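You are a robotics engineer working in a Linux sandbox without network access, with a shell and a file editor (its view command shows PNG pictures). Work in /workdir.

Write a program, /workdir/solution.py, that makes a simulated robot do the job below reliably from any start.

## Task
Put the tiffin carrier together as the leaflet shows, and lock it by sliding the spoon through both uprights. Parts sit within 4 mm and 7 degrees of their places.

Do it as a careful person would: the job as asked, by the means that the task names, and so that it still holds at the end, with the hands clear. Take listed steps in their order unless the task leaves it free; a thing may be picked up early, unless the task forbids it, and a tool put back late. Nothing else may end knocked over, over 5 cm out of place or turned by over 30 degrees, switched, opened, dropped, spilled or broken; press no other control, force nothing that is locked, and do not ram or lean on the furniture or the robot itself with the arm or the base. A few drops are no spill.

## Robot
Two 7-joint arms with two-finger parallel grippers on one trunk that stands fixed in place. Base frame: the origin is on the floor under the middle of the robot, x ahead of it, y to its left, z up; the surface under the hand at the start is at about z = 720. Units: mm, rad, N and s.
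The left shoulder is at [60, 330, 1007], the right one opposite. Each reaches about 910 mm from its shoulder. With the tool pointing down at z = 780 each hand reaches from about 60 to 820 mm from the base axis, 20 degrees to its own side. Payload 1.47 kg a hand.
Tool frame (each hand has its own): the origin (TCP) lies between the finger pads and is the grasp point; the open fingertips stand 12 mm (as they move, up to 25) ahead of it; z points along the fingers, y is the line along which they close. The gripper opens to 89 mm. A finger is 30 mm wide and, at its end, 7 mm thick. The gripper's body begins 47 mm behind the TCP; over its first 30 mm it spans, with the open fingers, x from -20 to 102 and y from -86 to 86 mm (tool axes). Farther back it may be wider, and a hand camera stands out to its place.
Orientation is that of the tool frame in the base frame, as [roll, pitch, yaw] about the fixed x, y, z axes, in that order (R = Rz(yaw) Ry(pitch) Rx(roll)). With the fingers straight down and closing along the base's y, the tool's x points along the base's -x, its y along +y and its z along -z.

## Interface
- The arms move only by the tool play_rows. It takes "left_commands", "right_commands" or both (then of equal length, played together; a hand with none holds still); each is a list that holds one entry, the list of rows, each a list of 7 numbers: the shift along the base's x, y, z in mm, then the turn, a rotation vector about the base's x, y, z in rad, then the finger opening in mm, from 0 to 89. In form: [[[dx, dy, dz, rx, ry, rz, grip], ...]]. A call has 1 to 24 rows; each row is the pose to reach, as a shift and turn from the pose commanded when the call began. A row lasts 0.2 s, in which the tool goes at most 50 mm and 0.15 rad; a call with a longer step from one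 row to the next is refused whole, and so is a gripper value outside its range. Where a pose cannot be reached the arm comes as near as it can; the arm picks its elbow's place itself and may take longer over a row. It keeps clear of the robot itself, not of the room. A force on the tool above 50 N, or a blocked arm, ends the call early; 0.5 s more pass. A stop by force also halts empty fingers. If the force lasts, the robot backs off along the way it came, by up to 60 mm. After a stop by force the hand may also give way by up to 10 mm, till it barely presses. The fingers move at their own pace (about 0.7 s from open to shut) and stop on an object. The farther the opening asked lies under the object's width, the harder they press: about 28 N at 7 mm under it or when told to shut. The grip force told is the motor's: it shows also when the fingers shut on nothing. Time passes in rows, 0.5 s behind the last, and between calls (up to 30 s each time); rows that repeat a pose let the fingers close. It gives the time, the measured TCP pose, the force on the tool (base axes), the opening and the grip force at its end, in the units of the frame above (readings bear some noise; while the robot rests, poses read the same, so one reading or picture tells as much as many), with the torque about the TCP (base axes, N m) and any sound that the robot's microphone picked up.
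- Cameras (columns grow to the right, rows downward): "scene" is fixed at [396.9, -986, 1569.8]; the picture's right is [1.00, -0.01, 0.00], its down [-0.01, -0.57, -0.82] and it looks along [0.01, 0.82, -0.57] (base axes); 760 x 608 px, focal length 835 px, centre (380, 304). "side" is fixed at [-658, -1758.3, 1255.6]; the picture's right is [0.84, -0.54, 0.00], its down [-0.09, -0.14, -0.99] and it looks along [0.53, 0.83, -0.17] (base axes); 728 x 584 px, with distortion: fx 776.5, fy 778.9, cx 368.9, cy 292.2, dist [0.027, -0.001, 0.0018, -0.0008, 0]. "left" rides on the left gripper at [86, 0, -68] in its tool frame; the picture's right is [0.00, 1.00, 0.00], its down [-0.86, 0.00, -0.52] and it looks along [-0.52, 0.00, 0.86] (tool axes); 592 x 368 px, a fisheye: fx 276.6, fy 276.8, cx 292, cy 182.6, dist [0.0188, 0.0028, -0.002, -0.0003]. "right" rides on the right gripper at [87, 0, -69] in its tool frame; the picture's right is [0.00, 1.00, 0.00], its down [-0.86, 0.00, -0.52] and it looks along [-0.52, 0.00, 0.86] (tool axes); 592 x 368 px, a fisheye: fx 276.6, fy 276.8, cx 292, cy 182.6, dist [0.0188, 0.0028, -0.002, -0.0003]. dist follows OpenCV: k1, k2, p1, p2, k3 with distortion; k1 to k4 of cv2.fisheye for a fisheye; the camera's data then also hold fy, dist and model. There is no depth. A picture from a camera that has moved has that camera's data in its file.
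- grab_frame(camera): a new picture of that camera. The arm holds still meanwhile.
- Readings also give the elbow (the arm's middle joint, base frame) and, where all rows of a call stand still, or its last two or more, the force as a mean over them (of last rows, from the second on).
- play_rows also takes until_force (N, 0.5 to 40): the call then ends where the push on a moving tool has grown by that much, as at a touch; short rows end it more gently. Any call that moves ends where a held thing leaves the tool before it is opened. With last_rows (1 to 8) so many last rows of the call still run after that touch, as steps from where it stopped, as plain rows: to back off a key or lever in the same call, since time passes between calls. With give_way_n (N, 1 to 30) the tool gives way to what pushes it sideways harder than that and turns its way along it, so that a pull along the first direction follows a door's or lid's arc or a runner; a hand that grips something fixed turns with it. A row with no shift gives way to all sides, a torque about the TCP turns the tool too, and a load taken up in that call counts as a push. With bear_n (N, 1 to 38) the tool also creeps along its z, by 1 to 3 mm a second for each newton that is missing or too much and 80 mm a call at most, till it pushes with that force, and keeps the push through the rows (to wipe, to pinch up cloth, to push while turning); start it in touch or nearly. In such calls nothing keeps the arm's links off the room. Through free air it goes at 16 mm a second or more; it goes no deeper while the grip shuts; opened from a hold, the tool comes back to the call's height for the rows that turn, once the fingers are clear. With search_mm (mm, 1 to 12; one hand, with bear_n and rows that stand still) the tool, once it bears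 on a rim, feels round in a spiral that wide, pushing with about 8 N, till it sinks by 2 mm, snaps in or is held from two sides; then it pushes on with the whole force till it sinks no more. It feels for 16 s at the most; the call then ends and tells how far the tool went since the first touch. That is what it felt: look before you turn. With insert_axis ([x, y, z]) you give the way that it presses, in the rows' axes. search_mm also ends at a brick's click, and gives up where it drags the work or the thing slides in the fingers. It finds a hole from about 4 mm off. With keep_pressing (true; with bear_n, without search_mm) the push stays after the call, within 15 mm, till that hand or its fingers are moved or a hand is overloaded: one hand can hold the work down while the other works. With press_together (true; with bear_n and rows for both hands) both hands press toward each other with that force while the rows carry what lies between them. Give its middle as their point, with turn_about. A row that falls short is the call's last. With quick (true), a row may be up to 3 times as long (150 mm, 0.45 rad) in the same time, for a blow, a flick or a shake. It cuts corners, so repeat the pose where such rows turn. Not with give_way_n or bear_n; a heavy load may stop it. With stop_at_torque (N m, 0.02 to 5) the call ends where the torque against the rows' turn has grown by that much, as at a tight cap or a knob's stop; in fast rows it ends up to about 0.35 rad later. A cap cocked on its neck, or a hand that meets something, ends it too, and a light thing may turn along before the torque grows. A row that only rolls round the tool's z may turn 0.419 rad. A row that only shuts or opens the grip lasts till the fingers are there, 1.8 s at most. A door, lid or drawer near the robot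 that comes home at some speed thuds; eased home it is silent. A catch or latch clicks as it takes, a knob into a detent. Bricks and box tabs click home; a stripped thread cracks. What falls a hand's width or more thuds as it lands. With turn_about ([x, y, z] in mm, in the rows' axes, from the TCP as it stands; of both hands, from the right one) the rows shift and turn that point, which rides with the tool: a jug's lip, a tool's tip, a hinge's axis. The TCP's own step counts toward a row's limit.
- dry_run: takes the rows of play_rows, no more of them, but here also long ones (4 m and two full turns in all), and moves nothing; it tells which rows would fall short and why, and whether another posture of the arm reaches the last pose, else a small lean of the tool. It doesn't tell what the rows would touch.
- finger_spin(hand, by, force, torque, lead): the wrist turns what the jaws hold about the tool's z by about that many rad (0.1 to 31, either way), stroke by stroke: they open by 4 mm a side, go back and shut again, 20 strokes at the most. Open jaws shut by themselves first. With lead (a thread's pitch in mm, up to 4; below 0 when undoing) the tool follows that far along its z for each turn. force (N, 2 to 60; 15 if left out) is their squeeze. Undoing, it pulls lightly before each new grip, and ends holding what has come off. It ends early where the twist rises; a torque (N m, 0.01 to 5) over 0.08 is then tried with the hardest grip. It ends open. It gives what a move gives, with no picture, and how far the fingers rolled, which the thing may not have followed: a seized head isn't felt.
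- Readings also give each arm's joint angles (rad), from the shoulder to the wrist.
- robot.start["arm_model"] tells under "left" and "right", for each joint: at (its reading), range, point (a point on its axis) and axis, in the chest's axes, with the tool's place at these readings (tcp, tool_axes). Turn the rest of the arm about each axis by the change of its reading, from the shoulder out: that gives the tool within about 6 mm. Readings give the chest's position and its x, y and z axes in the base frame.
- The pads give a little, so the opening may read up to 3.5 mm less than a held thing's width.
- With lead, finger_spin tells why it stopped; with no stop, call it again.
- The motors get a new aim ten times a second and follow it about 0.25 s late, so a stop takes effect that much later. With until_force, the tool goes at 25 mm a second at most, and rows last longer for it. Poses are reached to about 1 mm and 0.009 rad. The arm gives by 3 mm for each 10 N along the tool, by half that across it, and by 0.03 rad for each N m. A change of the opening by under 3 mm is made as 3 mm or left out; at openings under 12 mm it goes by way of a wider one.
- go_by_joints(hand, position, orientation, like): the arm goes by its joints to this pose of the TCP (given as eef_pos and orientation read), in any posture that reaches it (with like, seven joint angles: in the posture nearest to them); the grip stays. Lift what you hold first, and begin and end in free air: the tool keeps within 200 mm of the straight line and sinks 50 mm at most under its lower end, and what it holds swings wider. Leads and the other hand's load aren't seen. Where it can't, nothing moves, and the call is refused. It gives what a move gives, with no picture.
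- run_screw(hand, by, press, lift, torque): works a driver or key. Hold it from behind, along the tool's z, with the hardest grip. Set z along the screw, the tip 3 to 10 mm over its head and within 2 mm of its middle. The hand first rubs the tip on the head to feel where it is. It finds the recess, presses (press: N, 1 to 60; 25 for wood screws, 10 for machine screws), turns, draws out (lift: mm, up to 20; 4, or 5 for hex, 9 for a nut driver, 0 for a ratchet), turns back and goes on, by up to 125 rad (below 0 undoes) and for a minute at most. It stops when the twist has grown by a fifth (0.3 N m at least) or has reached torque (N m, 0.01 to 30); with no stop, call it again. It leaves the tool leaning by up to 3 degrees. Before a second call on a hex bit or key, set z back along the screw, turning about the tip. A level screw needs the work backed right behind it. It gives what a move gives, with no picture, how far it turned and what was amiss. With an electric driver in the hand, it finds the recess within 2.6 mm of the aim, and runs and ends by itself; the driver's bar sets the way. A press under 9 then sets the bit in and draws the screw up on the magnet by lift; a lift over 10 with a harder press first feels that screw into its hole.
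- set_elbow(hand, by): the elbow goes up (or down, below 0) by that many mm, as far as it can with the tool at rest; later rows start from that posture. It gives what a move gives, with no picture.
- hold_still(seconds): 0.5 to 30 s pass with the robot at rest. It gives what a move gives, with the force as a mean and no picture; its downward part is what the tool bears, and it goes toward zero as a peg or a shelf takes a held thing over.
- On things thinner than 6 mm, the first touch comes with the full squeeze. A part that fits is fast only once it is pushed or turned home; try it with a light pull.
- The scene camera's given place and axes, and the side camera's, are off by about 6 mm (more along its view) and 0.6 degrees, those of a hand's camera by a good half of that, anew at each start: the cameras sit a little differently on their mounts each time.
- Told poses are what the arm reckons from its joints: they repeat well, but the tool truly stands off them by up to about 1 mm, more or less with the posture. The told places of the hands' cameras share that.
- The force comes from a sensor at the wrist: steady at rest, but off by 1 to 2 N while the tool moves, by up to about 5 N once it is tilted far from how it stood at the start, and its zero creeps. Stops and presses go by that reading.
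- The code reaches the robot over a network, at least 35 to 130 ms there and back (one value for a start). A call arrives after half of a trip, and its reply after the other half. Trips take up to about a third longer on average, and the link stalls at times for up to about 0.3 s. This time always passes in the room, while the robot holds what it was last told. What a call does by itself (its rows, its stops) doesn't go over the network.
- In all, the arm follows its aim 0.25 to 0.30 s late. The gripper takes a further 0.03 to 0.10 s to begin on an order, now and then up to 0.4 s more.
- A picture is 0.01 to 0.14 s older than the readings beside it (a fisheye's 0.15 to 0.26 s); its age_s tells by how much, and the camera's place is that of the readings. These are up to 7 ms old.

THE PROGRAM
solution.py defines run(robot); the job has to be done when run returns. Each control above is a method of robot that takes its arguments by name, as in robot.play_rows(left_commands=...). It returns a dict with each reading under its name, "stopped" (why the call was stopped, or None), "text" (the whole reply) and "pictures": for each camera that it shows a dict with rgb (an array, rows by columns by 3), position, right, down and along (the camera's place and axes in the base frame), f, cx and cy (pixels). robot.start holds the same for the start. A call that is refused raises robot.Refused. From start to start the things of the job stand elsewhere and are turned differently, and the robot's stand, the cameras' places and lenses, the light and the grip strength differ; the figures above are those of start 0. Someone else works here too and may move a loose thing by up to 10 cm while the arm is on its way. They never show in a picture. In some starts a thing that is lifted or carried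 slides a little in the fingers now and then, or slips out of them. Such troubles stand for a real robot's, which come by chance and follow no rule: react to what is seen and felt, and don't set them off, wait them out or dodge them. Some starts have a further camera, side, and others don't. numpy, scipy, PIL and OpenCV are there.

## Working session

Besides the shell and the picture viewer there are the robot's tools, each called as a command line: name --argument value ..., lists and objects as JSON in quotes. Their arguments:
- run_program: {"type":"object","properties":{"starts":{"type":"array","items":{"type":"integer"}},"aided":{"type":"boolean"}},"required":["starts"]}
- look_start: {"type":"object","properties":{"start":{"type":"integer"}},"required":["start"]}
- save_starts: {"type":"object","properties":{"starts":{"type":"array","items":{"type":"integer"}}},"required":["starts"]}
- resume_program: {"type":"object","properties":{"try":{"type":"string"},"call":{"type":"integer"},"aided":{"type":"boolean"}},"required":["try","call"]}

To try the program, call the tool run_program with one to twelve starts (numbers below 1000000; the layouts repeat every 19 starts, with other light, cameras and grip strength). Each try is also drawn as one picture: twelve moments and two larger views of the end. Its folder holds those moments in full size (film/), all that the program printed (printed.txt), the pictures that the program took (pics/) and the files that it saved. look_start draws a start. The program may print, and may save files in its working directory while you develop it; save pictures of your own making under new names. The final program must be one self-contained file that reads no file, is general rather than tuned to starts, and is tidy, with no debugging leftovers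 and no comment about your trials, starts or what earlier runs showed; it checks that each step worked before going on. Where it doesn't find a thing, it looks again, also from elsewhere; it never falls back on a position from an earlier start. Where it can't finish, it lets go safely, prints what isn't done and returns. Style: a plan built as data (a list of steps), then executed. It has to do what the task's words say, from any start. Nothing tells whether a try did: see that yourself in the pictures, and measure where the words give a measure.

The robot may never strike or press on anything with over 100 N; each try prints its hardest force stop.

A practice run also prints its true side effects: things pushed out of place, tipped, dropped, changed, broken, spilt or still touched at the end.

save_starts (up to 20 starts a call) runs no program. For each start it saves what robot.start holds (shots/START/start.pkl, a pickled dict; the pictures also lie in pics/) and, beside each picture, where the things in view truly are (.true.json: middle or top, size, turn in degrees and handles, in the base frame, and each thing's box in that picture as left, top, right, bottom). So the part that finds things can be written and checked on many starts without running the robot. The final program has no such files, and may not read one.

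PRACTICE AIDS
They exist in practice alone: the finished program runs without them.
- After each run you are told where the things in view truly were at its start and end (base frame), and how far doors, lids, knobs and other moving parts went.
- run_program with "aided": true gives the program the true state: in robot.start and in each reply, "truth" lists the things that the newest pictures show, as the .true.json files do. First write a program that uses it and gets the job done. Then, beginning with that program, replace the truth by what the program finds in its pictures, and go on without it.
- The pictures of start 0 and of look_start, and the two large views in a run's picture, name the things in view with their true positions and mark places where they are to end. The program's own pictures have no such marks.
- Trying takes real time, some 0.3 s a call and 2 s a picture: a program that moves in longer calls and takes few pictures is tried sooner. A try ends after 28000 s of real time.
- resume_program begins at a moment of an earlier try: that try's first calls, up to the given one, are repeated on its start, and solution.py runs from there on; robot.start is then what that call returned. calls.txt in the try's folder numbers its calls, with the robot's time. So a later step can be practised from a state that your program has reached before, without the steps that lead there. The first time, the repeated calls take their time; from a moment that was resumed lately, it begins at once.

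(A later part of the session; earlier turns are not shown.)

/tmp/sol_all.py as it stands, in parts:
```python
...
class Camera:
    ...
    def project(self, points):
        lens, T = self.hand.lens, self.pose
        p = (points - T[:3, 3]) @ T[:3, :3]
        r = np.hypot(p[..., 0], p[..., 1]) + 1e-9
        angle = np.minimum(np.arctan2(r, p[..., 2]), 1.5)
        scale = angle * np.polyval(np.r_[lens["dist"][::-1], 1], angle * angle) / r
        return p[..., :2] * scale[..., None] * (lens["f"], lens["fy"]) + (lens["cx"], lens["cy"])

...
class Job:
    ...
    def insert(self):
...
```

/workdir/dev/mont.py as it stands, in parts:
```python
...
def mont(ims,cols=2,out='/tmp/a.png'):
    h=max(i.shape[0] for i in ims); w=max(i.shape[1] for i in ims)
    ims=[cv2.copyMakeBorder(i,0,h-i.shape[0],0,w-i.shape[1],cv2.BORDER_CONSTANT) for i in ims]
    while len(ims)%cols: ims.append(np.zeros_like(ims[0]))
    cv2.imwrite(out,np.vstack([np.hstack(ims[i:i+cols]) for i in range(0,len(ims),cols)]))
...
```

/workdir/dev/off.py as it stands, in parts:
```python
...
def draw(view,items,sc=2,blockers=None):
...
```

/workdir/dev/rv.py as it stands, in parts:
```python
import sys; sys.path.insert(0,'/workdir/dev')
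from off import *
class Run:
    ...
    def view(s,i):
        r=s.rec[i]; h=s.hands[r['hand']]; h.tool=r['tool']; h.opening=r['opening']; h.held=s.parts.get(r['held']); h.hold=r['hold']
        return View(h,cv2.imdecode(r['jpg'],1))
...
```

```bash
cd /workdir
cat > /tmp/t1.py <<'EOF'
import sys; sys.path.insert(0,'/workdir/dev')
from rv import *
ims=[]
for run,name,ids in (('011_start26','handle',(62,63,67)),('011_start28','spoon',(63,64,65,66,67)),('011_start28','rest',(60,))):
    R=Run(run)
    for i in ids:
        v=R.view(i); t=[t for t in R.rec[i]['truth'] if name.replace('rest','spoon') in t['name']]
        c=np.array(t[0]['centre']) if t else np.array([671,-230,723.])
        u,w=(v.project(c)*3).astype(int); x=cv2.copyMakeBorder(draw(v,[],3),600,600,600,600,0)
        ims.append(lab(x[w+380:w+820,u+330:u+870].copy(),f'{name} {i}'))
mont(ims,3)
EOF
python /tmp/t1.py
```

```text
(no output)
```

View /tmp/a.png

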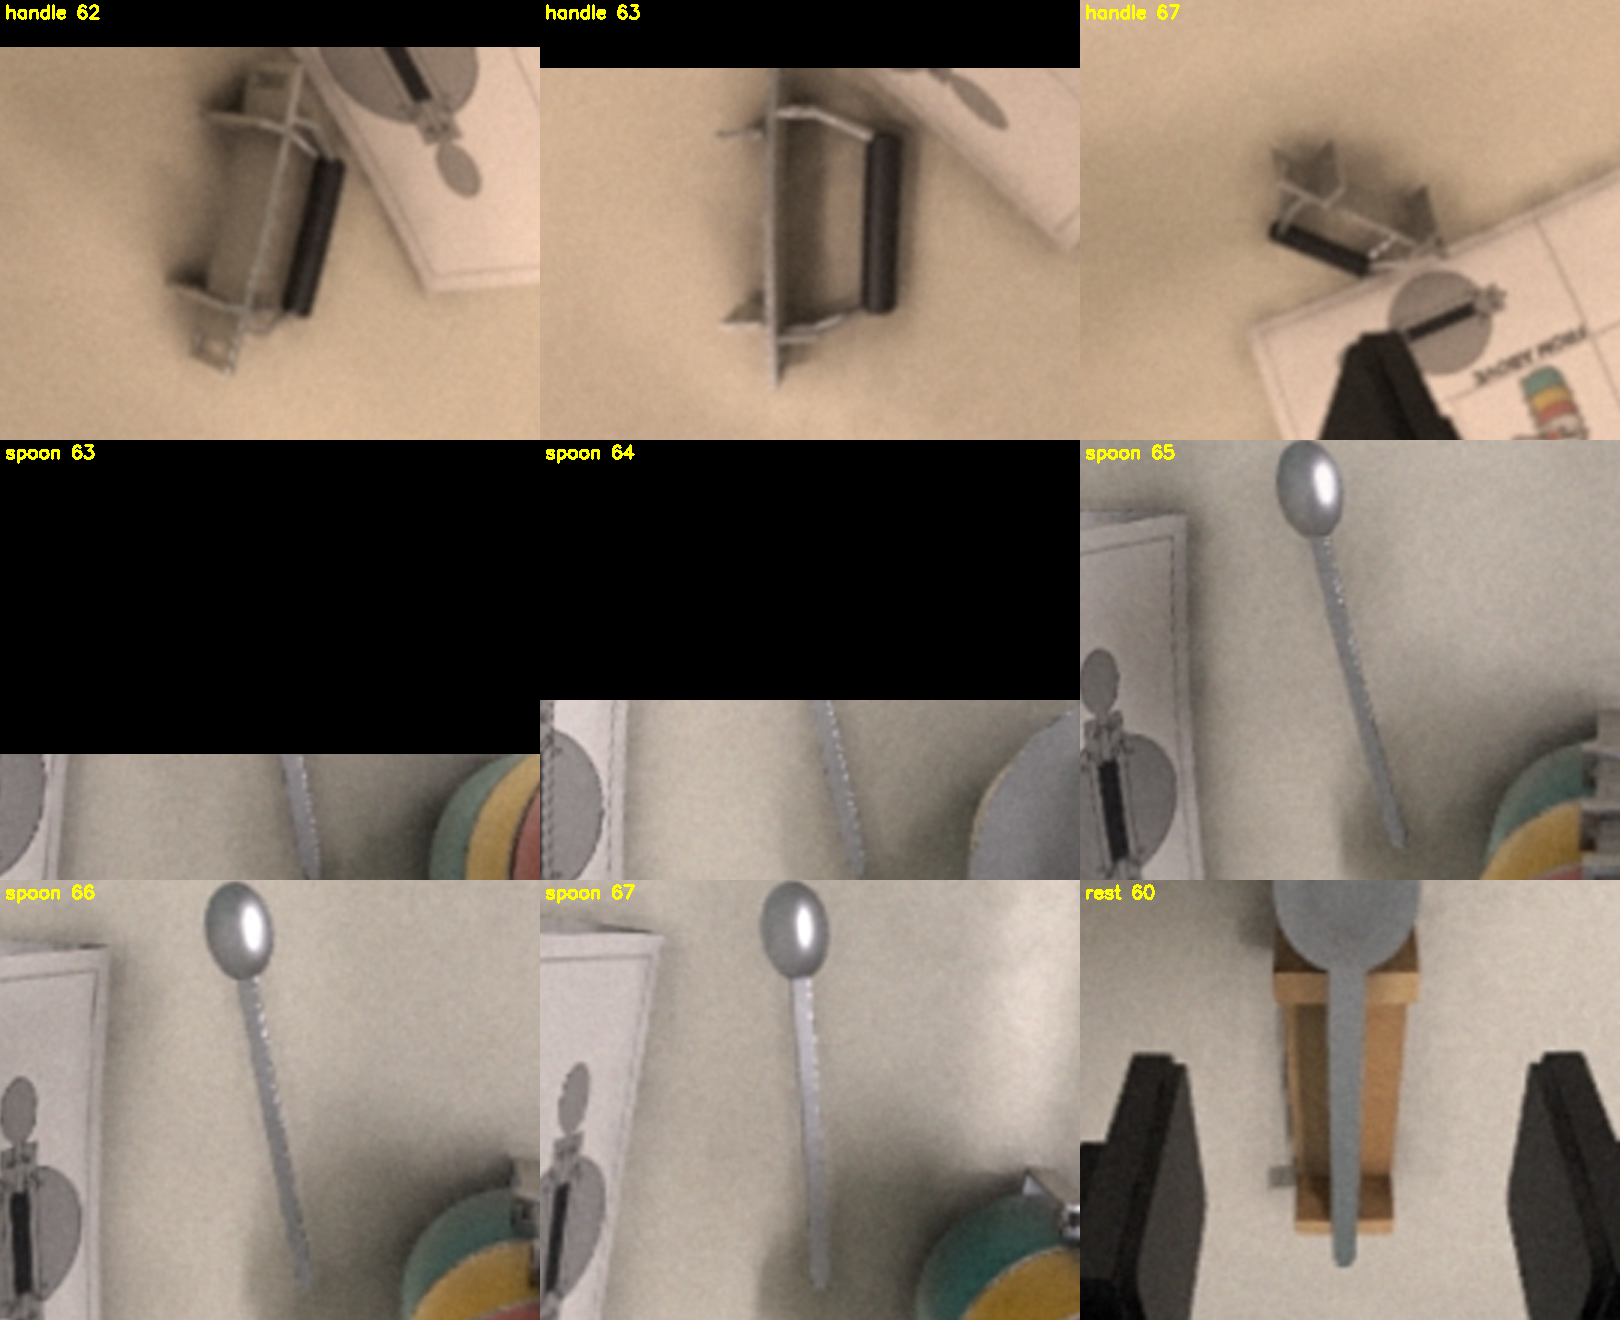

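```bash
cd /workdir && wc -l src/*.py dev/*.py && cat src/a_geometry.py
```

```text
   355 src/a_geometry.py
   246 src/b_vision.py
   101 src/c_parts.py
   145 src/d_hand.py
   436 src/e_job.py
    88 dev/ba.py
    63 dev/base.py
    21 dev/cam.py
     5 dev/ed.py
   107 dev/hook.py
    12 dev/mont.py
    32 dev/off.py
    46 dev/phys.py
     9 dev/resume.py
    23 dev/rv.py
    19 dev/t_cal.py
    26 dev/t_handle.py
    42 dev/t_handle2.py
    27 dev/t_hold.py
    26 dev/t_peaks.py
    23 dev/t_plan.py
    21 dev/t_search.py
   121 dev/vis.py
  1994 total
"""Assemble a three-tier tiffin carrier and lock it with its spoon.

PLAN lists the leaflet's steps. Every part is found by fitting an edge model of
it to pictures of the hand cameras, which calibrate themselves on the fingers and
the parts. One arm works at a time. A part's pose in the fingers is measured anew
at each stage of its way, and each step is checked before the next one begins.

Units are mm, rad and N. A pose is a 4 x 4 matrix.
"""
import itertools
from dataclasses import dataclass, replace

import cv2
import numpy as np
from numpy.linalg import inv, norm
from scipy.spatial import Delaunay
from scipy.spatial.transform import Rotation

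TABLE = 720.0                           # height of the table top
UP = np.array([0.0, 0.0, 1.0])


class Setback(Exception):
    """Something went otherwise than planned; the step may be tried again."""


class Stuck(Exception):
    """The job cannot be finished."""


# ---------------------------------------------------------------- geometry

def unit(v):
    return v / (norm(v, axis=-1, keepdims=True) + 1e-12)


def wrap(angle, period=2 * np.pi):
    return (angle + period / 2) % period - period / 2


def pose(shift=(0, 0, 0), turn=(0, 0, 0)):
    T = np.eye(4)
    T[:3, :3] = Rotation.from_rotvec(turn).as_matrix()
    T[:3, 3] = shift
    return T


def level(position, yaw=0.0):
    return pose(position, (0, 0, yaw))


def pointing_down(position, yaw, lean=0.0):
    """Tool pose with the camera's side toward yaw; lean tips the fingers toward that side."""
    return level(position, yaw) @ pose(turn=(np.pi, 0, 0)) @ pose(turn=(0, lean, 0))


def apply(T, points):
    return points @ T[:3, :3].T + T[:3, 3]


def rotvec(R):
    return Rotation.from_matrix(R[:3, :3]).as_rotvec()


def yaw_of(T):
    return np.arctan2(T[1, 0], T[0, 0])


def tilt_of(T):
    return np.arccos(np.clip(T[2, 2], -1, 1))


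def raised(T, height):
    return pose(height * UP) @ T


def at_height(T, z):
    return raised(T, z - T[2, 3])


def gap(A, B):
    return norm(A[:3, 3] - B[:3, 3])


def around(T, reach=130):
    """A region of the table: x0, x1, y0, y1."""
    return T[0, 3] - reach, T[0, 3] + reach, T[1, 3] - reach, T[1, 3] + reach


def inside(region, T):
    return region[0] < T[0, 3] < region[1] and region[2] < T[1, 3] < region[3]


def nudged(T, step):
    """T shifted by step[:3] and turned about its own origin by step[3:], in base axes."""
    out = pose(T[:3, 3] + step[:3], step[3:])
    out[:3, :3] = out[:3, :3] @ T[:3, :3]
    return out


def difference(A, B):
    """The step that nudges B onto A."""
    return np.r_[A[:3, 3] - B[:3, 3], rotvec(A[:3, :3] @ B[:3, :3].T)]


# ---------------------------------------------------------------- edge models

class Shape:
    """A thing's edges, as sample points, and the simple solids that hide what lies behind it.

    A sample has a point, a tangent and either the normals of the two faces that meet
    there or, on a round body, the radius by which the outline stands off the point.
    Samples come in groups, each of which has to be confirmed for a fit to convince.
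    """

    def __init__(self, spacing=2.0):
        self.spacing = spacing
        self.group = 0
        self.samples = np.zeros((0, 14))
        self.solids = np.zeros((0, 9))

    def add(self, points, tangents, face_a=0, face_b=0, radius=0):
        rows = np.zeros((len(points), 14))
        rows[:, 0:3], rows[:, 3:6], rows[:, 6:9], rows[:, 9:12] = points, tangents, face_a, face_b
        rows[:, 12], rows[:, 13] = radius, self.group
        self.samples = np.vstack([self.samples, rows])

    def line(self, a, b, face_a=0, face_b=0, radius=0):
        a, b = np.array(a, float), np.array(b, float)
        count = max(1, int(norm(b - a) / self.spacing - 0.3))
        self.add(np.linspace(a, b, count + 2)[1:-1], unit(b - a), face_a, face_b, radius)

    def rod(self, a, b, radius):
        self.line(a, b, radius=radius)
        self.line(a, b, radius=-radius)

    def ring(self, radius, z, facing=1, outward=1):
        angles = np.linspace(0, 2 * np.pi, int(12 + 1.6 * radius), endpoint=False)
        out = np.column_stack([np.cos(angles), np.sin(angles), 0 * angles])
        self.add(radius * out + z * UP, np.cross(UP, out), outward * out, facing * UP)

    def plate(self, corners, low, high, axes=(0, 1, 2), skip=(), hole=False):
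        """The edges of both faces of a convex polygon that is extruded from low to high."""
        basis, corners = np.eye(3)[list(axes)], np.array(corners, float)
        for i, (a, b) in enumerate(zip(corners, np.roll(corners, -1, 0))):
            if i in skip:
                continue
            side = unit(np.array([b[1] - a[1], a[0] - b[0]]))
            side *= np.sign(side @ (a - corners.mean(0))) * (-1 if hole else 1)
            for h, facing in ((low, np.sign(low - high)), (high, np.sign(high - low))):
                self.line(np.r_[a, h] @ basis, np.r_[b, h] @ basis, np.r_[side, 0] @ basis, facing * basis[2])

    def slotted(self, outer, slot, low, high, axes=(0, 1, 2), skip=(3,)):
        """A strip with a slot in it; outer and slot are (start, end, half width)."""
        for (a, b, w), hole in ((outer, False), (slot, True)):
            self.plate([(a, -w), (b, -w), (b, w), (a, w)], low, high, axes, () if hole else skip, hole)
        basis, (a, b, w) = np.eye(3)[list(axes)], outer
        for u0, u1, v0, v1 in ((a, slot[0], -w, w), (slot[1], b, -w, w), (a, b, slot[2], w), (a, b, -w, -slot[2])):
            self.box(np.array([u0, v0, low]) @ basis, np.array([u1, v1, high]) @ basis)

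    def box(self, a, b, rounded=(0, 0, 0)):
        """A solid box, or a cylinder that is round across the two axes marked in rounded."""
        self.solids = np.vstack([self.solids, np.r_[np.minimum(a, b) + 0.15, np.maximum(a, b) - 0.15, rounded]])

    def drum(self, radius, low, high):
        self.box((-radius, -radius, low), (radius, radius, high), (1, 1, 0))

    def hides(self, points, eye):
        """Which points have one of the solids between them and the eye (own frame)."""
        hidden = np.zeros(len(points), bool)
        ray = eye - points
        ray[np.abs(ray) < 1e-9] = 1e-9
        low, high, rounded = self.solids[:, 0:3], self.solids[:, 3:6], self.solids[:, 6:9]
        near = np.flatnonzero(np.less(*self.crossing(points, ray, low.min(0), high.max(0))))
        p, d = points[near, None], ray[near, None]
        enter, leave = self.crossing(p, d, low, high)
        p, d = (p - (low + high) / 2) * 2 * rounded / (high - low), d * 2 * rounded / (high - low)
        closest = np.clip(-(p * d).sum(-1) / ((d * d).sum(-1) + 1e-12), enter, np.maximum(enter, leave))
        hidden[near] = ((enter < leave) & (norm(p + closest[..., None] * d, axis=-1) < 1)).any(1)
        return hidden

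    @staticmethod
    def crossing(start, ray, low, high):
        a, b = (low - start) / ray, (high - start) / ray
        return (np.maximum(np.minimum(a, b).max(-1), 0.4 / norm(ray, axis=-1)),
                np.minimum(np.maximum(a, b).min(-1), 1))

    def outline(self, eye):
        """Points, tangents, weights and groups of the edges that the eye sees (own frame)."""
        s = self.samples
        toward = unit(eye - s[:, 0:3])
        a, b = (s[:, 6:9] * toward).sum(1), (s[:, 9:12] * toward).sum(1)
        points = s[:, 0:3] + s[:, 12:13] * unit(np.cross(s[:, 3:6], toward))
        weights = np.where((s[:, 12] != 0) | (a * b < 0), 1.0, np.where(a > 0, 0.3, 0.0))
        shown = np.flatnonzero(weights)
        if len(self.solids):
            shown = shown[~self.hides(points[shown], eye)]
        return points[shown], s[shown, 3:6], weights[shown], s[shown, 13].astype(int)

    def clearance(self, points):
        """How far the nearest of the points is from the solids (own frame)."""
        low, high, rounded = self.solids[:, 0:3], self.solids[:, 3:6], self.solids[:, 6:9]
        off, half = np.abs(points[:, None] - (low + high) / 2), (high - low) / 2
        flat = norm(np.maximum(off - half, 0) * (1 - rounded), axis=-1)
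        radial = np.maximum(norm(off * rounded, axis=-1) - (half * rounded).max(1), 0)
        return np.hypot(flat, radial).min(initial=np.inf)

    def joined(self, other, height):
        """This shape with the other one standing in it at that height."""
        s = Shape()
        s.samples = np.vstack([self.samples, other.samples + height * np.eye(14)[2]])
        s.solids = np.vstack([self.solids, other.solids + height * np.r_[UP, UP, 0, 0, 0]])
        return s

    def bulk(self, spacing=12.0):
        """Points that fill the solids, for judging clearance."""
        clouds = []
        for solid in self.solids:
            low, high, rounded = solid[0:3], solid[3:6], solid[6:9]
            axes = [np.linspace(-1, 1, 2 + int(size / spacing)) for size in high - low]
            cloud = np.stack(np.meshgrid(*axes), -1).reshape(-1, 3)
            cloud /= 1 + rounded * (np.maximum(norm(cloud * rounded, axis=1, keepdims=True), 1) - 1)
            clouds.append((low + high) / 2 + cloud * (high - low) / 2)
        return np.vstack(clouds)


# A part's origin is the middle of its foot; x runs through its slots, or toward the spoon's bowl.
UPRIGHT_TOP, BOWL_X, SPOON_TIP_X = 198.0, 71.7, -94.0


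def frame_shape():
    s = Shape()
    s.ring(45.9, 3.4)
    s.ring(45.9, 0, facing=-1)
    s.drum(45.9, 0, 3.4)
    for k in (-1, 1):
        inner, outer, w = k * 58.2, k * 60.9, 7.85
        s.group = 0
        s.plate([(k * 47, -w), (inner, -w), (inner, w), (k * 47, w)], 0, 3.4, skip=(1, 3))
        s.box((k * 40, -w, 0), (inner, w, 3.4))
        s.group = 1
        s.slotted((2, 185.9, w), (172.3, 181.7, 5.3), inner, outer, (2, 1, 0), skip=(1, 3))
        s.plate([(185.9, -w), (197.9, -2.9), (197.9, 2.9), (185.9, w)], inner, outer, (2, 1, 0), skip=(3,))
        s.box((inner, -4, 185.9), (outer, 4, 197.9))
    return s


def tin_shape(height):
    s = Shape()
    s.ring(51.9, height)
    s.ring(49.85, height, outward=-1)
    s.ring(51.9, height - 3.5, facing=-1)
    s.ring(51.9, 6.7, facing=-1)
    s.rod((0, 0, 6), (0, 0, height - 5), 51.9)
    s.drum(51.9, 6.7, height - 0.4)
    s.group = 1
    for k in (-1, 1):
        s.slotted((k * 52, k * 66, 12.4), (k * 55.9, k * 63.2, 9.65), height - 15.6, height - 9.3)
    return s


def lid_shape():
    s = Shape()
    s.ring(52.6, 8.6)
    s.ring(52.6, 7, facing=-1)
    s.drum(52.6, 7, 8.6)
    s.group = 1
    s.ring(10.5, 25)
    s.ring(8.5, 8.6, facing=-1)
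    s.rod((0, 0, 17), (0, 0, 25), 10.5)
    s.drum(10.5, 16, 25)
    s.drum(8.5, 8.6, 16)
    return s


def handle_shape():
    s = Shape()
    angles = np.arange(24) * np.pi / 12
    out = np.column_stack([0 * angles, np.cos(angles), np.sin(angles)])
    s.rod((-36, 0, 65.1), (36, 0, 65.1), 7.8)
    s.box((-36, -7.5, 57.6), (36, 7.5, 72.6), (0, 1, 1))
    for k in (-1, 1):
        s.group = 0
        around, chamfer = np.cross((1, 0, 0), out), unit(out + (k, 0, 0))
        s.add(7.8 * out + (k * 35.9, 0, 65.1), around, out, chamfer)
        s.add(6.4 * out + (k * 37.5, 0, 65.1), around, chamfer, (k, 0, 0))
        for j in (-1, 1):
            s.rod((k * 45.9, j * 11.4, 22.6), (k * 45.9, j * 11.4, 37.9), 1.9)
            s.rod((k * 45.9, j * 11.4, 37.9), (k * 37.3, j * 4.5, 57.1), 1.9)
        s.plate([(0, -14.1), (k * 48, -14.1), (k * 48, 14.1), (0, 14.1)], 20.6, 22.6, skip=(1, 3))
        s.box((0, -14.1, 20.6), (k * 48, 14.1, 22.6))
        s.plate([(0, -19.8), (19.5, -19.8), (19.5, 19.8), (0, 19.8)], k * 36.7, k * 39.1, (2, 1, 0), skip=(3,))
        s.box((k * 36.7, -19.8, 0), (k * 39.1, 19.8, 19.5))
        s.group = 1
        s.slotted((k * 48, k * 68, 14.1), (k * 55.9, k * 63.3, 9.6), 20.6, 22.6)
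    return s


def spoon_shape():
    """The origin lies on the shaft's axis."""
    s = Shape()
    s.plate([(49, -3.9), (-86, -3.9), (-86, 3.9), (49, 3.9)], -1, 1, skip=(1, 3))
    s.box((-86, -3.9, -1), (52, 3.9, 1))
    s.box((BOWL_X - 19, -12, -4), (BOWL_X + 19, 12, 0), (1, 1, 0))
    s.group = 1
    angles = np.linspace(-2.7, 2.7, 50)
    c, n = np.cos(angles), np.sin(angles)
    s.add(np.column_stack([BOWL_X + 21 * c, 14.1 * n, 1 + 0 * c]),
          unit(np.column_stack([-21 * n, 14.1 * c, 0 * c])), radius=0.01)
    s.group, s.spacing = 2, 0.7
    for k in (-1, 1):
        s.line((-86, k * 3.9, 0.6), (SPOON_TIP_X, k * 2.2, 0.6), radius=0.01)
    s.spacing = 0.25
    s.line((SPOON_TIP_X, -2, 0.6), (SPOON_TIP_X, 2, 0.6), radius=0.01)
    return s


def finger_tip(opening):
    """How far the fingertips stand ahead of the TCP."""
    return np.interp(opening, (0, 20, 50, 70, 89), (23.8, 24.8, 22.8, 18.7, 12.0))


def lowest_point(tool, opening):
    """Height of the fingers' lowest corner, from this opening down to a narrow one."""
    corners = [(x, y * (opening / 2 + 7), finger_tip(20)) for x in (-15, 15) for y in (-1, 1)]
    return apply(tool, np.array(corners))[:, 2].min()


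def hand_shape(opening, whole=False):
    """The gripper's solids in the tool frame; if whole, with its wrist and camera."""
    s, half, tip = Shape(), opening / 2, finger_tip(opening)
    for k in (-1, 1):
        s.box((-17, k * (half - 0.5), tip - 14), (16, k * (half + 8.5), tip))
        s.box((-17, k * (half - 0.5), tip - 48), (16, k * (half + 15), tip - 12))
        s.box((-17, k * min(half - 1, 12), -50), (17, k * (half + 24), tip - 36))
        s.box((-17, k * half, -62), (17, k * (half + 44), tip - 48))
    s.box((-26, -58, -80), (26, 58, -44))
    if whole:
        s.box((-31, -54, -115), (31, 54, -75))
        s.box((-14, -60, -175), (14, 60, -75))
        s.drum(43, -240, -100)
        s.box((-66, -22, -130), (-30, 22, -76))
        s.box((68, -18, -100), (104, 18, -47))
        s.box((40, -12, -150), (90, 12, -80))
    return s


def open_fingers_shape():
    """Straight outlines of the fully open fingers, as the hand's own camera sees them."""
    s = Shape(1.0)
    for k in (-1, 1):
        for a, b in (((-12, 45.5, 12.23), (11, 45.5, 12.23)), ((-16.58, 45.5, 10), (-16.58, 45.5, -18)),
                     ((14.82, 52.25, 9.7), (14.82, 52.25, -0.3)), ((14.82, 48, 10.68), (14.82, 52, 10.68))):
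            s.line(np.multiply(a, (1, k, 1)), np.multiply(b, (1, k, 1)), radius=1e-6)
    return s
```

```bash
cd /workdir && cat src/b_vision.py
```

```text
# ---------------------------------------------------------------- pictures

class Camera:
    """A hand's fisheye camera at one pose of the tool."""

    def __init__(self, hand, tool):
        self.hand, self.tool = hand, tool
        self.own = [(hand_shape(hand.opening), tool)]           # what rides along and blocks the view
        self.load = [(hand.held.shape, tool @ hand.hold)] if hand.held else []

    @property
    def pose(self):
        return self.tool @ self.hand.mount

    def project(self, points):
        lens, T = self.hand.lens, self.pose
        p = (points - T[:3, 3]) @ T[:3, :3]
        r = np.hypot(p[..., 0], p[..., 1]) + 1e-9
        angle = np.minimum(np.arctan2(r, p[..., 2]), 1.5)
        scale = angle * np.polyval(np.r_[lens["dist"][::-1], 1], angle * angle) / r
        return p[..., :2] * scale[..., None] * (lens["f"], lens["fy"]) + (lens["cx"], lens["cy"])

    def sees(self, points, blockers=()):
        """Which points lie in the picture, with none of the blockers (shape, pose) before them."""
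        lens, pixels = self.hand.lens, self.project(points)
        seen = ((pixels > 3) & (pixels < np.subtract(lens["rgb"].shape[1::-1], 4))).all(1)
        seen &= norm(pixels - (lens["cx"], lens["cy"]), axis=1) < 1.04 * lens["f"]
        for shape, T in blockers:
            back = inv(T)
            seen[seen] = ~shape.hides(apply(back, points[seen]), apply(back, self.pose[:3, 3]))
        return seen


class View(Camera):
    """A picture, kept as brightness and two colour contrasts."""

    CHANNELS = np.array([[0.33, 0.34, 0.33], [0.9, 0, -0.9], [-0.5, 1, -0.5]])

    def __init__(self, hand, rgb):
        super().__init__(hand, hand.tool)
        self.rgb = rgb
        pixels = rgb[10:230:4, 60:-60:4].reshape(-1, 3)
        self.table_colour = np.median(pixels[pixels.sum(1) >= np.median(pixels.sum(1))], axis=0) + 1
        contrasts = (rgb * (165 / self.table_colour.mean())) @ self.CHANNELS.T
        self.image = cv2.GaussianBlur(contrasts.astype(np.float32), (0, 0), 0.7)

    def sample(self, pixels, how=cv2.INTER_LINEAR):
        return cv2.remap(self.image, pixels.astype(np.float32), None, how, borderMode=cv2.BORDER_REPLICATE)

    def nearest_edges(self, pixels, normals, reach):
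        """Offset along each normal of the likeliest edge, and its strength from 0 to 1."""
        span = np.ceil(2.5 * reach + 1.5)
        steps = np.arange(-span, span + 0.1, 0.5)
        across = pixels[:, None] + steps[:, None] * normals[:, None]
        along = (normals[:, ::-1] * (1, -1))[:, None]
        before, middle, after = (self.sample(across + k * along, cv2.INTER_CUBIC) for k in (-1.2, 0, 1.2))
        profile = (before + middle + after) / 3
        slope = norm(profile[:, 2:] - profile[:, :-2], axis=2)
        sideways = norm(after - before, axis=2)[:, 2:-2] / 2.4
        a, b, c, steps = slope[:, :-2], slope[:, 1:-1], slope[:, 2:], steps[2:-2]
        strength = ((b >= a) & (b > c)) * b * b / (b * b + 16 + 4 * sideways * sideways)
        best = np.arange(len(pixels)), (strength * np.exp(-0.5 * (steps / reach) ** 2)).argmax(1)
        a, b, c = a[best], b[best], c[best]
        return steps[best[1]] + np.clip(0.25 * (a - c) / (a - 2 * b + c - 1e-9), -0.25, 0.25), strength[best]


class Match:
    """A shape's visible edges at one pose, each paired with an edge of the picture."""

    def __init__(self, shape, T, view, reach, blockers):
        eye = view.pose[:3, 3]
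        points, tangents, weights, groups = shape.outline(apply(inv(T), eye))
        points = apply(T, points)
        seen = view.sees(points, blockers)
        self.points, self.weights, self.groups = points[seen], weights[seen], groups[seen]
        self.offsets = self.trust = self.agreement = np.zeros(0)
        self.slopes = np.zeros((0, 3))
        if not seen.any():
            return
        self.pixels = view.project(self.points)
        motion = np.stack([view.project(self.points + 0.01 * axis) - self.pixels for axis in np.eye(3)], 1) / 0.01
        along = np.einsum("nij,ni->nj", motion, tangents[seen] @ T[:3, :3].T)
        normals = unit(along[:, ::-1] * (1, -1))
        self.weights = self.weights * np.minimum(norm(along, axis=1), 1.5) / 1.5
        self.slopes = np.einsum("nij,nj->ni", motion, normals)
        self.offsets, strength = view.nearest_edges(self.pixels, normals, reach)
        self.trust = self.weights * strength / (1 + (self.offsets / (0.7 * reach)) ** 2)
        self.agreement = self.weights * strength * np.exp(-0.5 * (self.offsets / reach) ** 2)

    def jacobian(self, centre):
        """Pixels per shift of the points and per turn about centre."""
        return np.hstack([self.slopes, np.cross(self.points - centre, self.slopes)])


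@dataclass
class Fit:
    pose: np.ndarray
    scores: np.ndarray                  # by group, the share of the visible edges that the pictures confirm
    seen: float                         # how much of the edges is in view

    @property
    def merit(self):
        return 1 / np.mean(1 / (self.scores + 0.01)) if self.seen > 30 else 0.0


def rate(shape, T, views, blockers, reach=1.0):
    matches = [Match(shape, T, view, reach, blockers(view)) for view in views]
    weights, agreement, groups = (np.concatenate([getattr(m, name) for m in matches])
                                  for name in ("weights", "agreement", "groups"))
    weights, agreement = (np.bincount(groups, values, 3) for values in (weights, agreement))
    return Fit(T, (agreement / (weights + 0.5))[weights > 5], weights.sum())


def fit(shape, start, views, blockers, spread, reaches=(3, 2, 1.5, 1, 1, 1), expected=None):
    """Move the shape onto the pictures' edges; spread says how far it may stray from the expected pose."""
    T, prior = start, np.diag(1 / np.square(spread))
    for reach in reaches:
        H, b = prior.copy(), prior @ difference(start if expected is None else expected, T)
        for view in views:
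            match = Match(shape, T, view, reach, blockers(view))
            J = match.jacobian(T[:3, 3])
            H += J.T @ (J * match.trust[:, None]) / reach ** 2
            b += J.T @ (match.trust * match.offsets) / reach ** 2
        T = nudged(T, np.linalg.solve(H, b))
    return rate(shape, T, views, blockers)


def promising(shape, poses, views, blockers, count, reach=3.0):
    return sorted(poses, key=lambda T: -rate(shape, T, views, blockers, reach).merit)[:count]


def shift_in_picture(shape, A, B, view):
    """By how many pixels the shape's edges move at most between two poses."""
    match = Match(shape, A, view, 1, view.own)
    return np.abs(match.jacobian(A[:3, 3]) @ difference(B, A)).max(initial=0)


def calibrate(hand, views, sightings, reaches):
    """Correct the hand's camera mount by its open fingers and by things that stand still.

    A sighting is (shape, pose, blockers); the thing's place and yaw are left free.
    """
    fingers, free = open_fingers_shape(), [0, 1, 5]
    prior = np.diag(1 / np.square([5, 5, 8, 0.007, 0.007, 0.007]))

    def mount_jacobian(match, view):
        return -match.jacobian(view.pose[:3, 3]) @ np.kron(np.eye(2), view.pose[:3, :3])

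    for reach in reaches:
        error = inv(hand.told_mount) @ hand.mount
        H, b = prior.copy(), -prior @ difference(error, np.eye(4))
        for view in views:
            match = Match(fingers, view.tool, view, reach, ())
            J, trust = mount_jacobian(match, view), match.trust / len(views) / reach ** 2
            H += J.T @ (J * trust[:, None])
            b += J.T @ (trust * match.offsets)
        for shape, T, blockers in sightings:
            T = fit(shape, T, views, blockers, ON_TABLE, (2, reach)).pose
            joint_H, joint_b = np.diag([0] * 6 + [0.01, 0.01, 10]), np.zeros(9)
            for view in views:
                match = Match(shape, T, view, reach, blockers(view))
                J = np.hstack([mount_jacobian(match, view), match.jacobian(T[:3, 3])[:, free]])
                joint_H += 0.1 * J.T @ (J * match.trust[:, None])
                joint_b += 0.1 * J.T @ (match.trust * match.offsets)
            coupling = joint_H[:6, 6:] @ inv(joint_H[6:, 6:])
            H += joint_H[:6, :6] - coupling @ joint_H[6:, :6]
            b += joint_b[:6] - coupling @ joint_b[6:]
        step = np.linalg.solve(H, b)
        hand.mount = hand.mount @ pose(step[:3], step[3:])


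ON_TABLE = (8, 8, 0.02, 1e-4, 1e-4, 0.15)           # spreads for fit
PERCHED = (6, 6, 1, 0.03, 0.03, 0.05)
SNUG = (0.3, 0.3, 0.3, 0.006, 0.006, 0.006)
SLID = (1.2, 1.2, 1.2, 0.03, 0.03, 0.03)
LOOSE = (6, 6, 6, 0.12, 0.12, 0.15)
GRID, DIRECTIONS = 2.0, 12                          # cell size and edge directions of a search


def edge_maps(views, xs, ys, z):
    """For each edge direction, how much the views agree on an edge at each cell of a level plane."""
    cells = np.stack([*np.meshgrid(xs, ys), np.full((len(ys), len(xs)), z)], -1)
    total, count = np.zeros((DIRECTIONS, len(ys), len(xs)), np.float32), 0.5
    for view in views:
        coarse = cells[::4, ::4]
        rays = view.pose[:3, 3] - coarse
        usable = view.sees(coarse.reshape(-1, 3), view.own + view.load).reshape(coarse.shape[:2])
        usable = (usable * np.clip(4 * (unit(rays)[..., 2] - 0.4), 0, 1)).astype(np.float32)
        usable = cv2.resize(cv2.erode(usable, np.ones((3, 3))), cells.shape[1::-1])
        flat = view.sample(view.project(cells))
        gx, gy = (cv2.Sobel(flat, cv2.CV_32F, i, 1 - i, scale=0.125) for i in (1, 0))
        xx, yy, xy = (gx * gx).sum(2), (gy * gy).sum(2), (gx * gy).sum(2)
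        facing = np.arctan2(2 * xy, xx - yy) / 2
        strength = (xx + yy) / (xx + yy + 25)
        for k in range(DIRECTIONS):
            edge = cv2.dilate(strength * np.cos(facing - k * np.pi / DIRECTIONS) ** 12, np.ones((2, 2)))
            total[k] += usable * (cv2.GaussianBlur(edge, (0, 0), 0.7) - cv2.blur(edge, (13, 13)))
        count = count + usable
    return total / count


def plan_peaks(plan, base, yaws, views, region, count):
    """The poses in region (x0, x1, y0, y1) whose level edges show best in the views.

    plan lists groups (height above base, marks), which all have to show. A mark is x, y and
    the angle of the edge's normal.
    """
    margin = int(max(norm(marks[:, :2], axis=1).max() for _, marks in plan) / GRID) + 2
    xs = np.arange(region[0] - margin * GRID, region[1] + margin * GRID, GRID)
    ys = np.arange(region[2] - margin * GRID, region[3] + margin * GRID, GRID)
    maps = {height: edge_maps(views, xs, ys, base + height) for height in dict(plan)}
    rows, columns = len(ys) - 2 * margin, len(xs) - 2 * margin
    best, best_yaw = np.full((rows, columns), -np.inf, np.float32), np.zeros((rows, columns))
    for yaw in yaws:
        total = 1
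        for height, marks in plan:
            cells = np.rint(marks[:, :2] @ level((0, 0, 0), yaw)[:2, :2].T / GRID).astype(int) + margin
            bins = np.rint((marks[:, 2] + yaw) * DIRECTIONS / np.pi).astype(int) % DIRECTIONS
            shown = sum(maps[height][k, j:j + rows, i:i + columns] for (i, j), k in zip(cells, bins))
            total = total * np.maximum(shown / len(marks) + 0.01, 0)
        best_yaw[total > best] = yaw
        best = np.maximum(best, total)
    peaks = []
    for _ in range(count):
        j, i = np.unravel_index(best.argmax(), best.shape)
        peaks.append(level((xs[i + margin] - GRID / 2, ys[j + margin] - GRID / 2, base), best_yaw[j, i]))
        best[max(j - 7, 0):j + 8, max(i - 7, 0):i + 8] = -np.inf
    return peaks


TINTS = {"steel": (-0.04, -0.10), "green": (-0.17, -0.05), "yellow": (0.08, 0.16), "red": (0.22, -0.02)}


def colour_at(points, views):
    """The tint, as log ratios red/green and green/blue against the table, that most of the points show."""
    shades = []
    for view in views:
        pixels = np.rint(view.project(points[view.sees(points, view.own + view.load)])).astype(int)
        shades.append(-np.diff(np.log((view.rgb[pixels[:, 1], pixels[:, 0]] + 4.0) / view.table_colour)))
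    shades = np.vstack(shades) - TINTS["steel"]
    votes = {name: np.sum((unit(shades) @ unit(np.subtract(tint, TINTS["steel"])) > 0.9)
                          & (norm(shades, axis=1) > 0.09)) for name, tint in TINTS.items()}
    name = max(votes, key=votes.get)
    return name if votes[name] > 0.2 * len(shades) else "steel"
```

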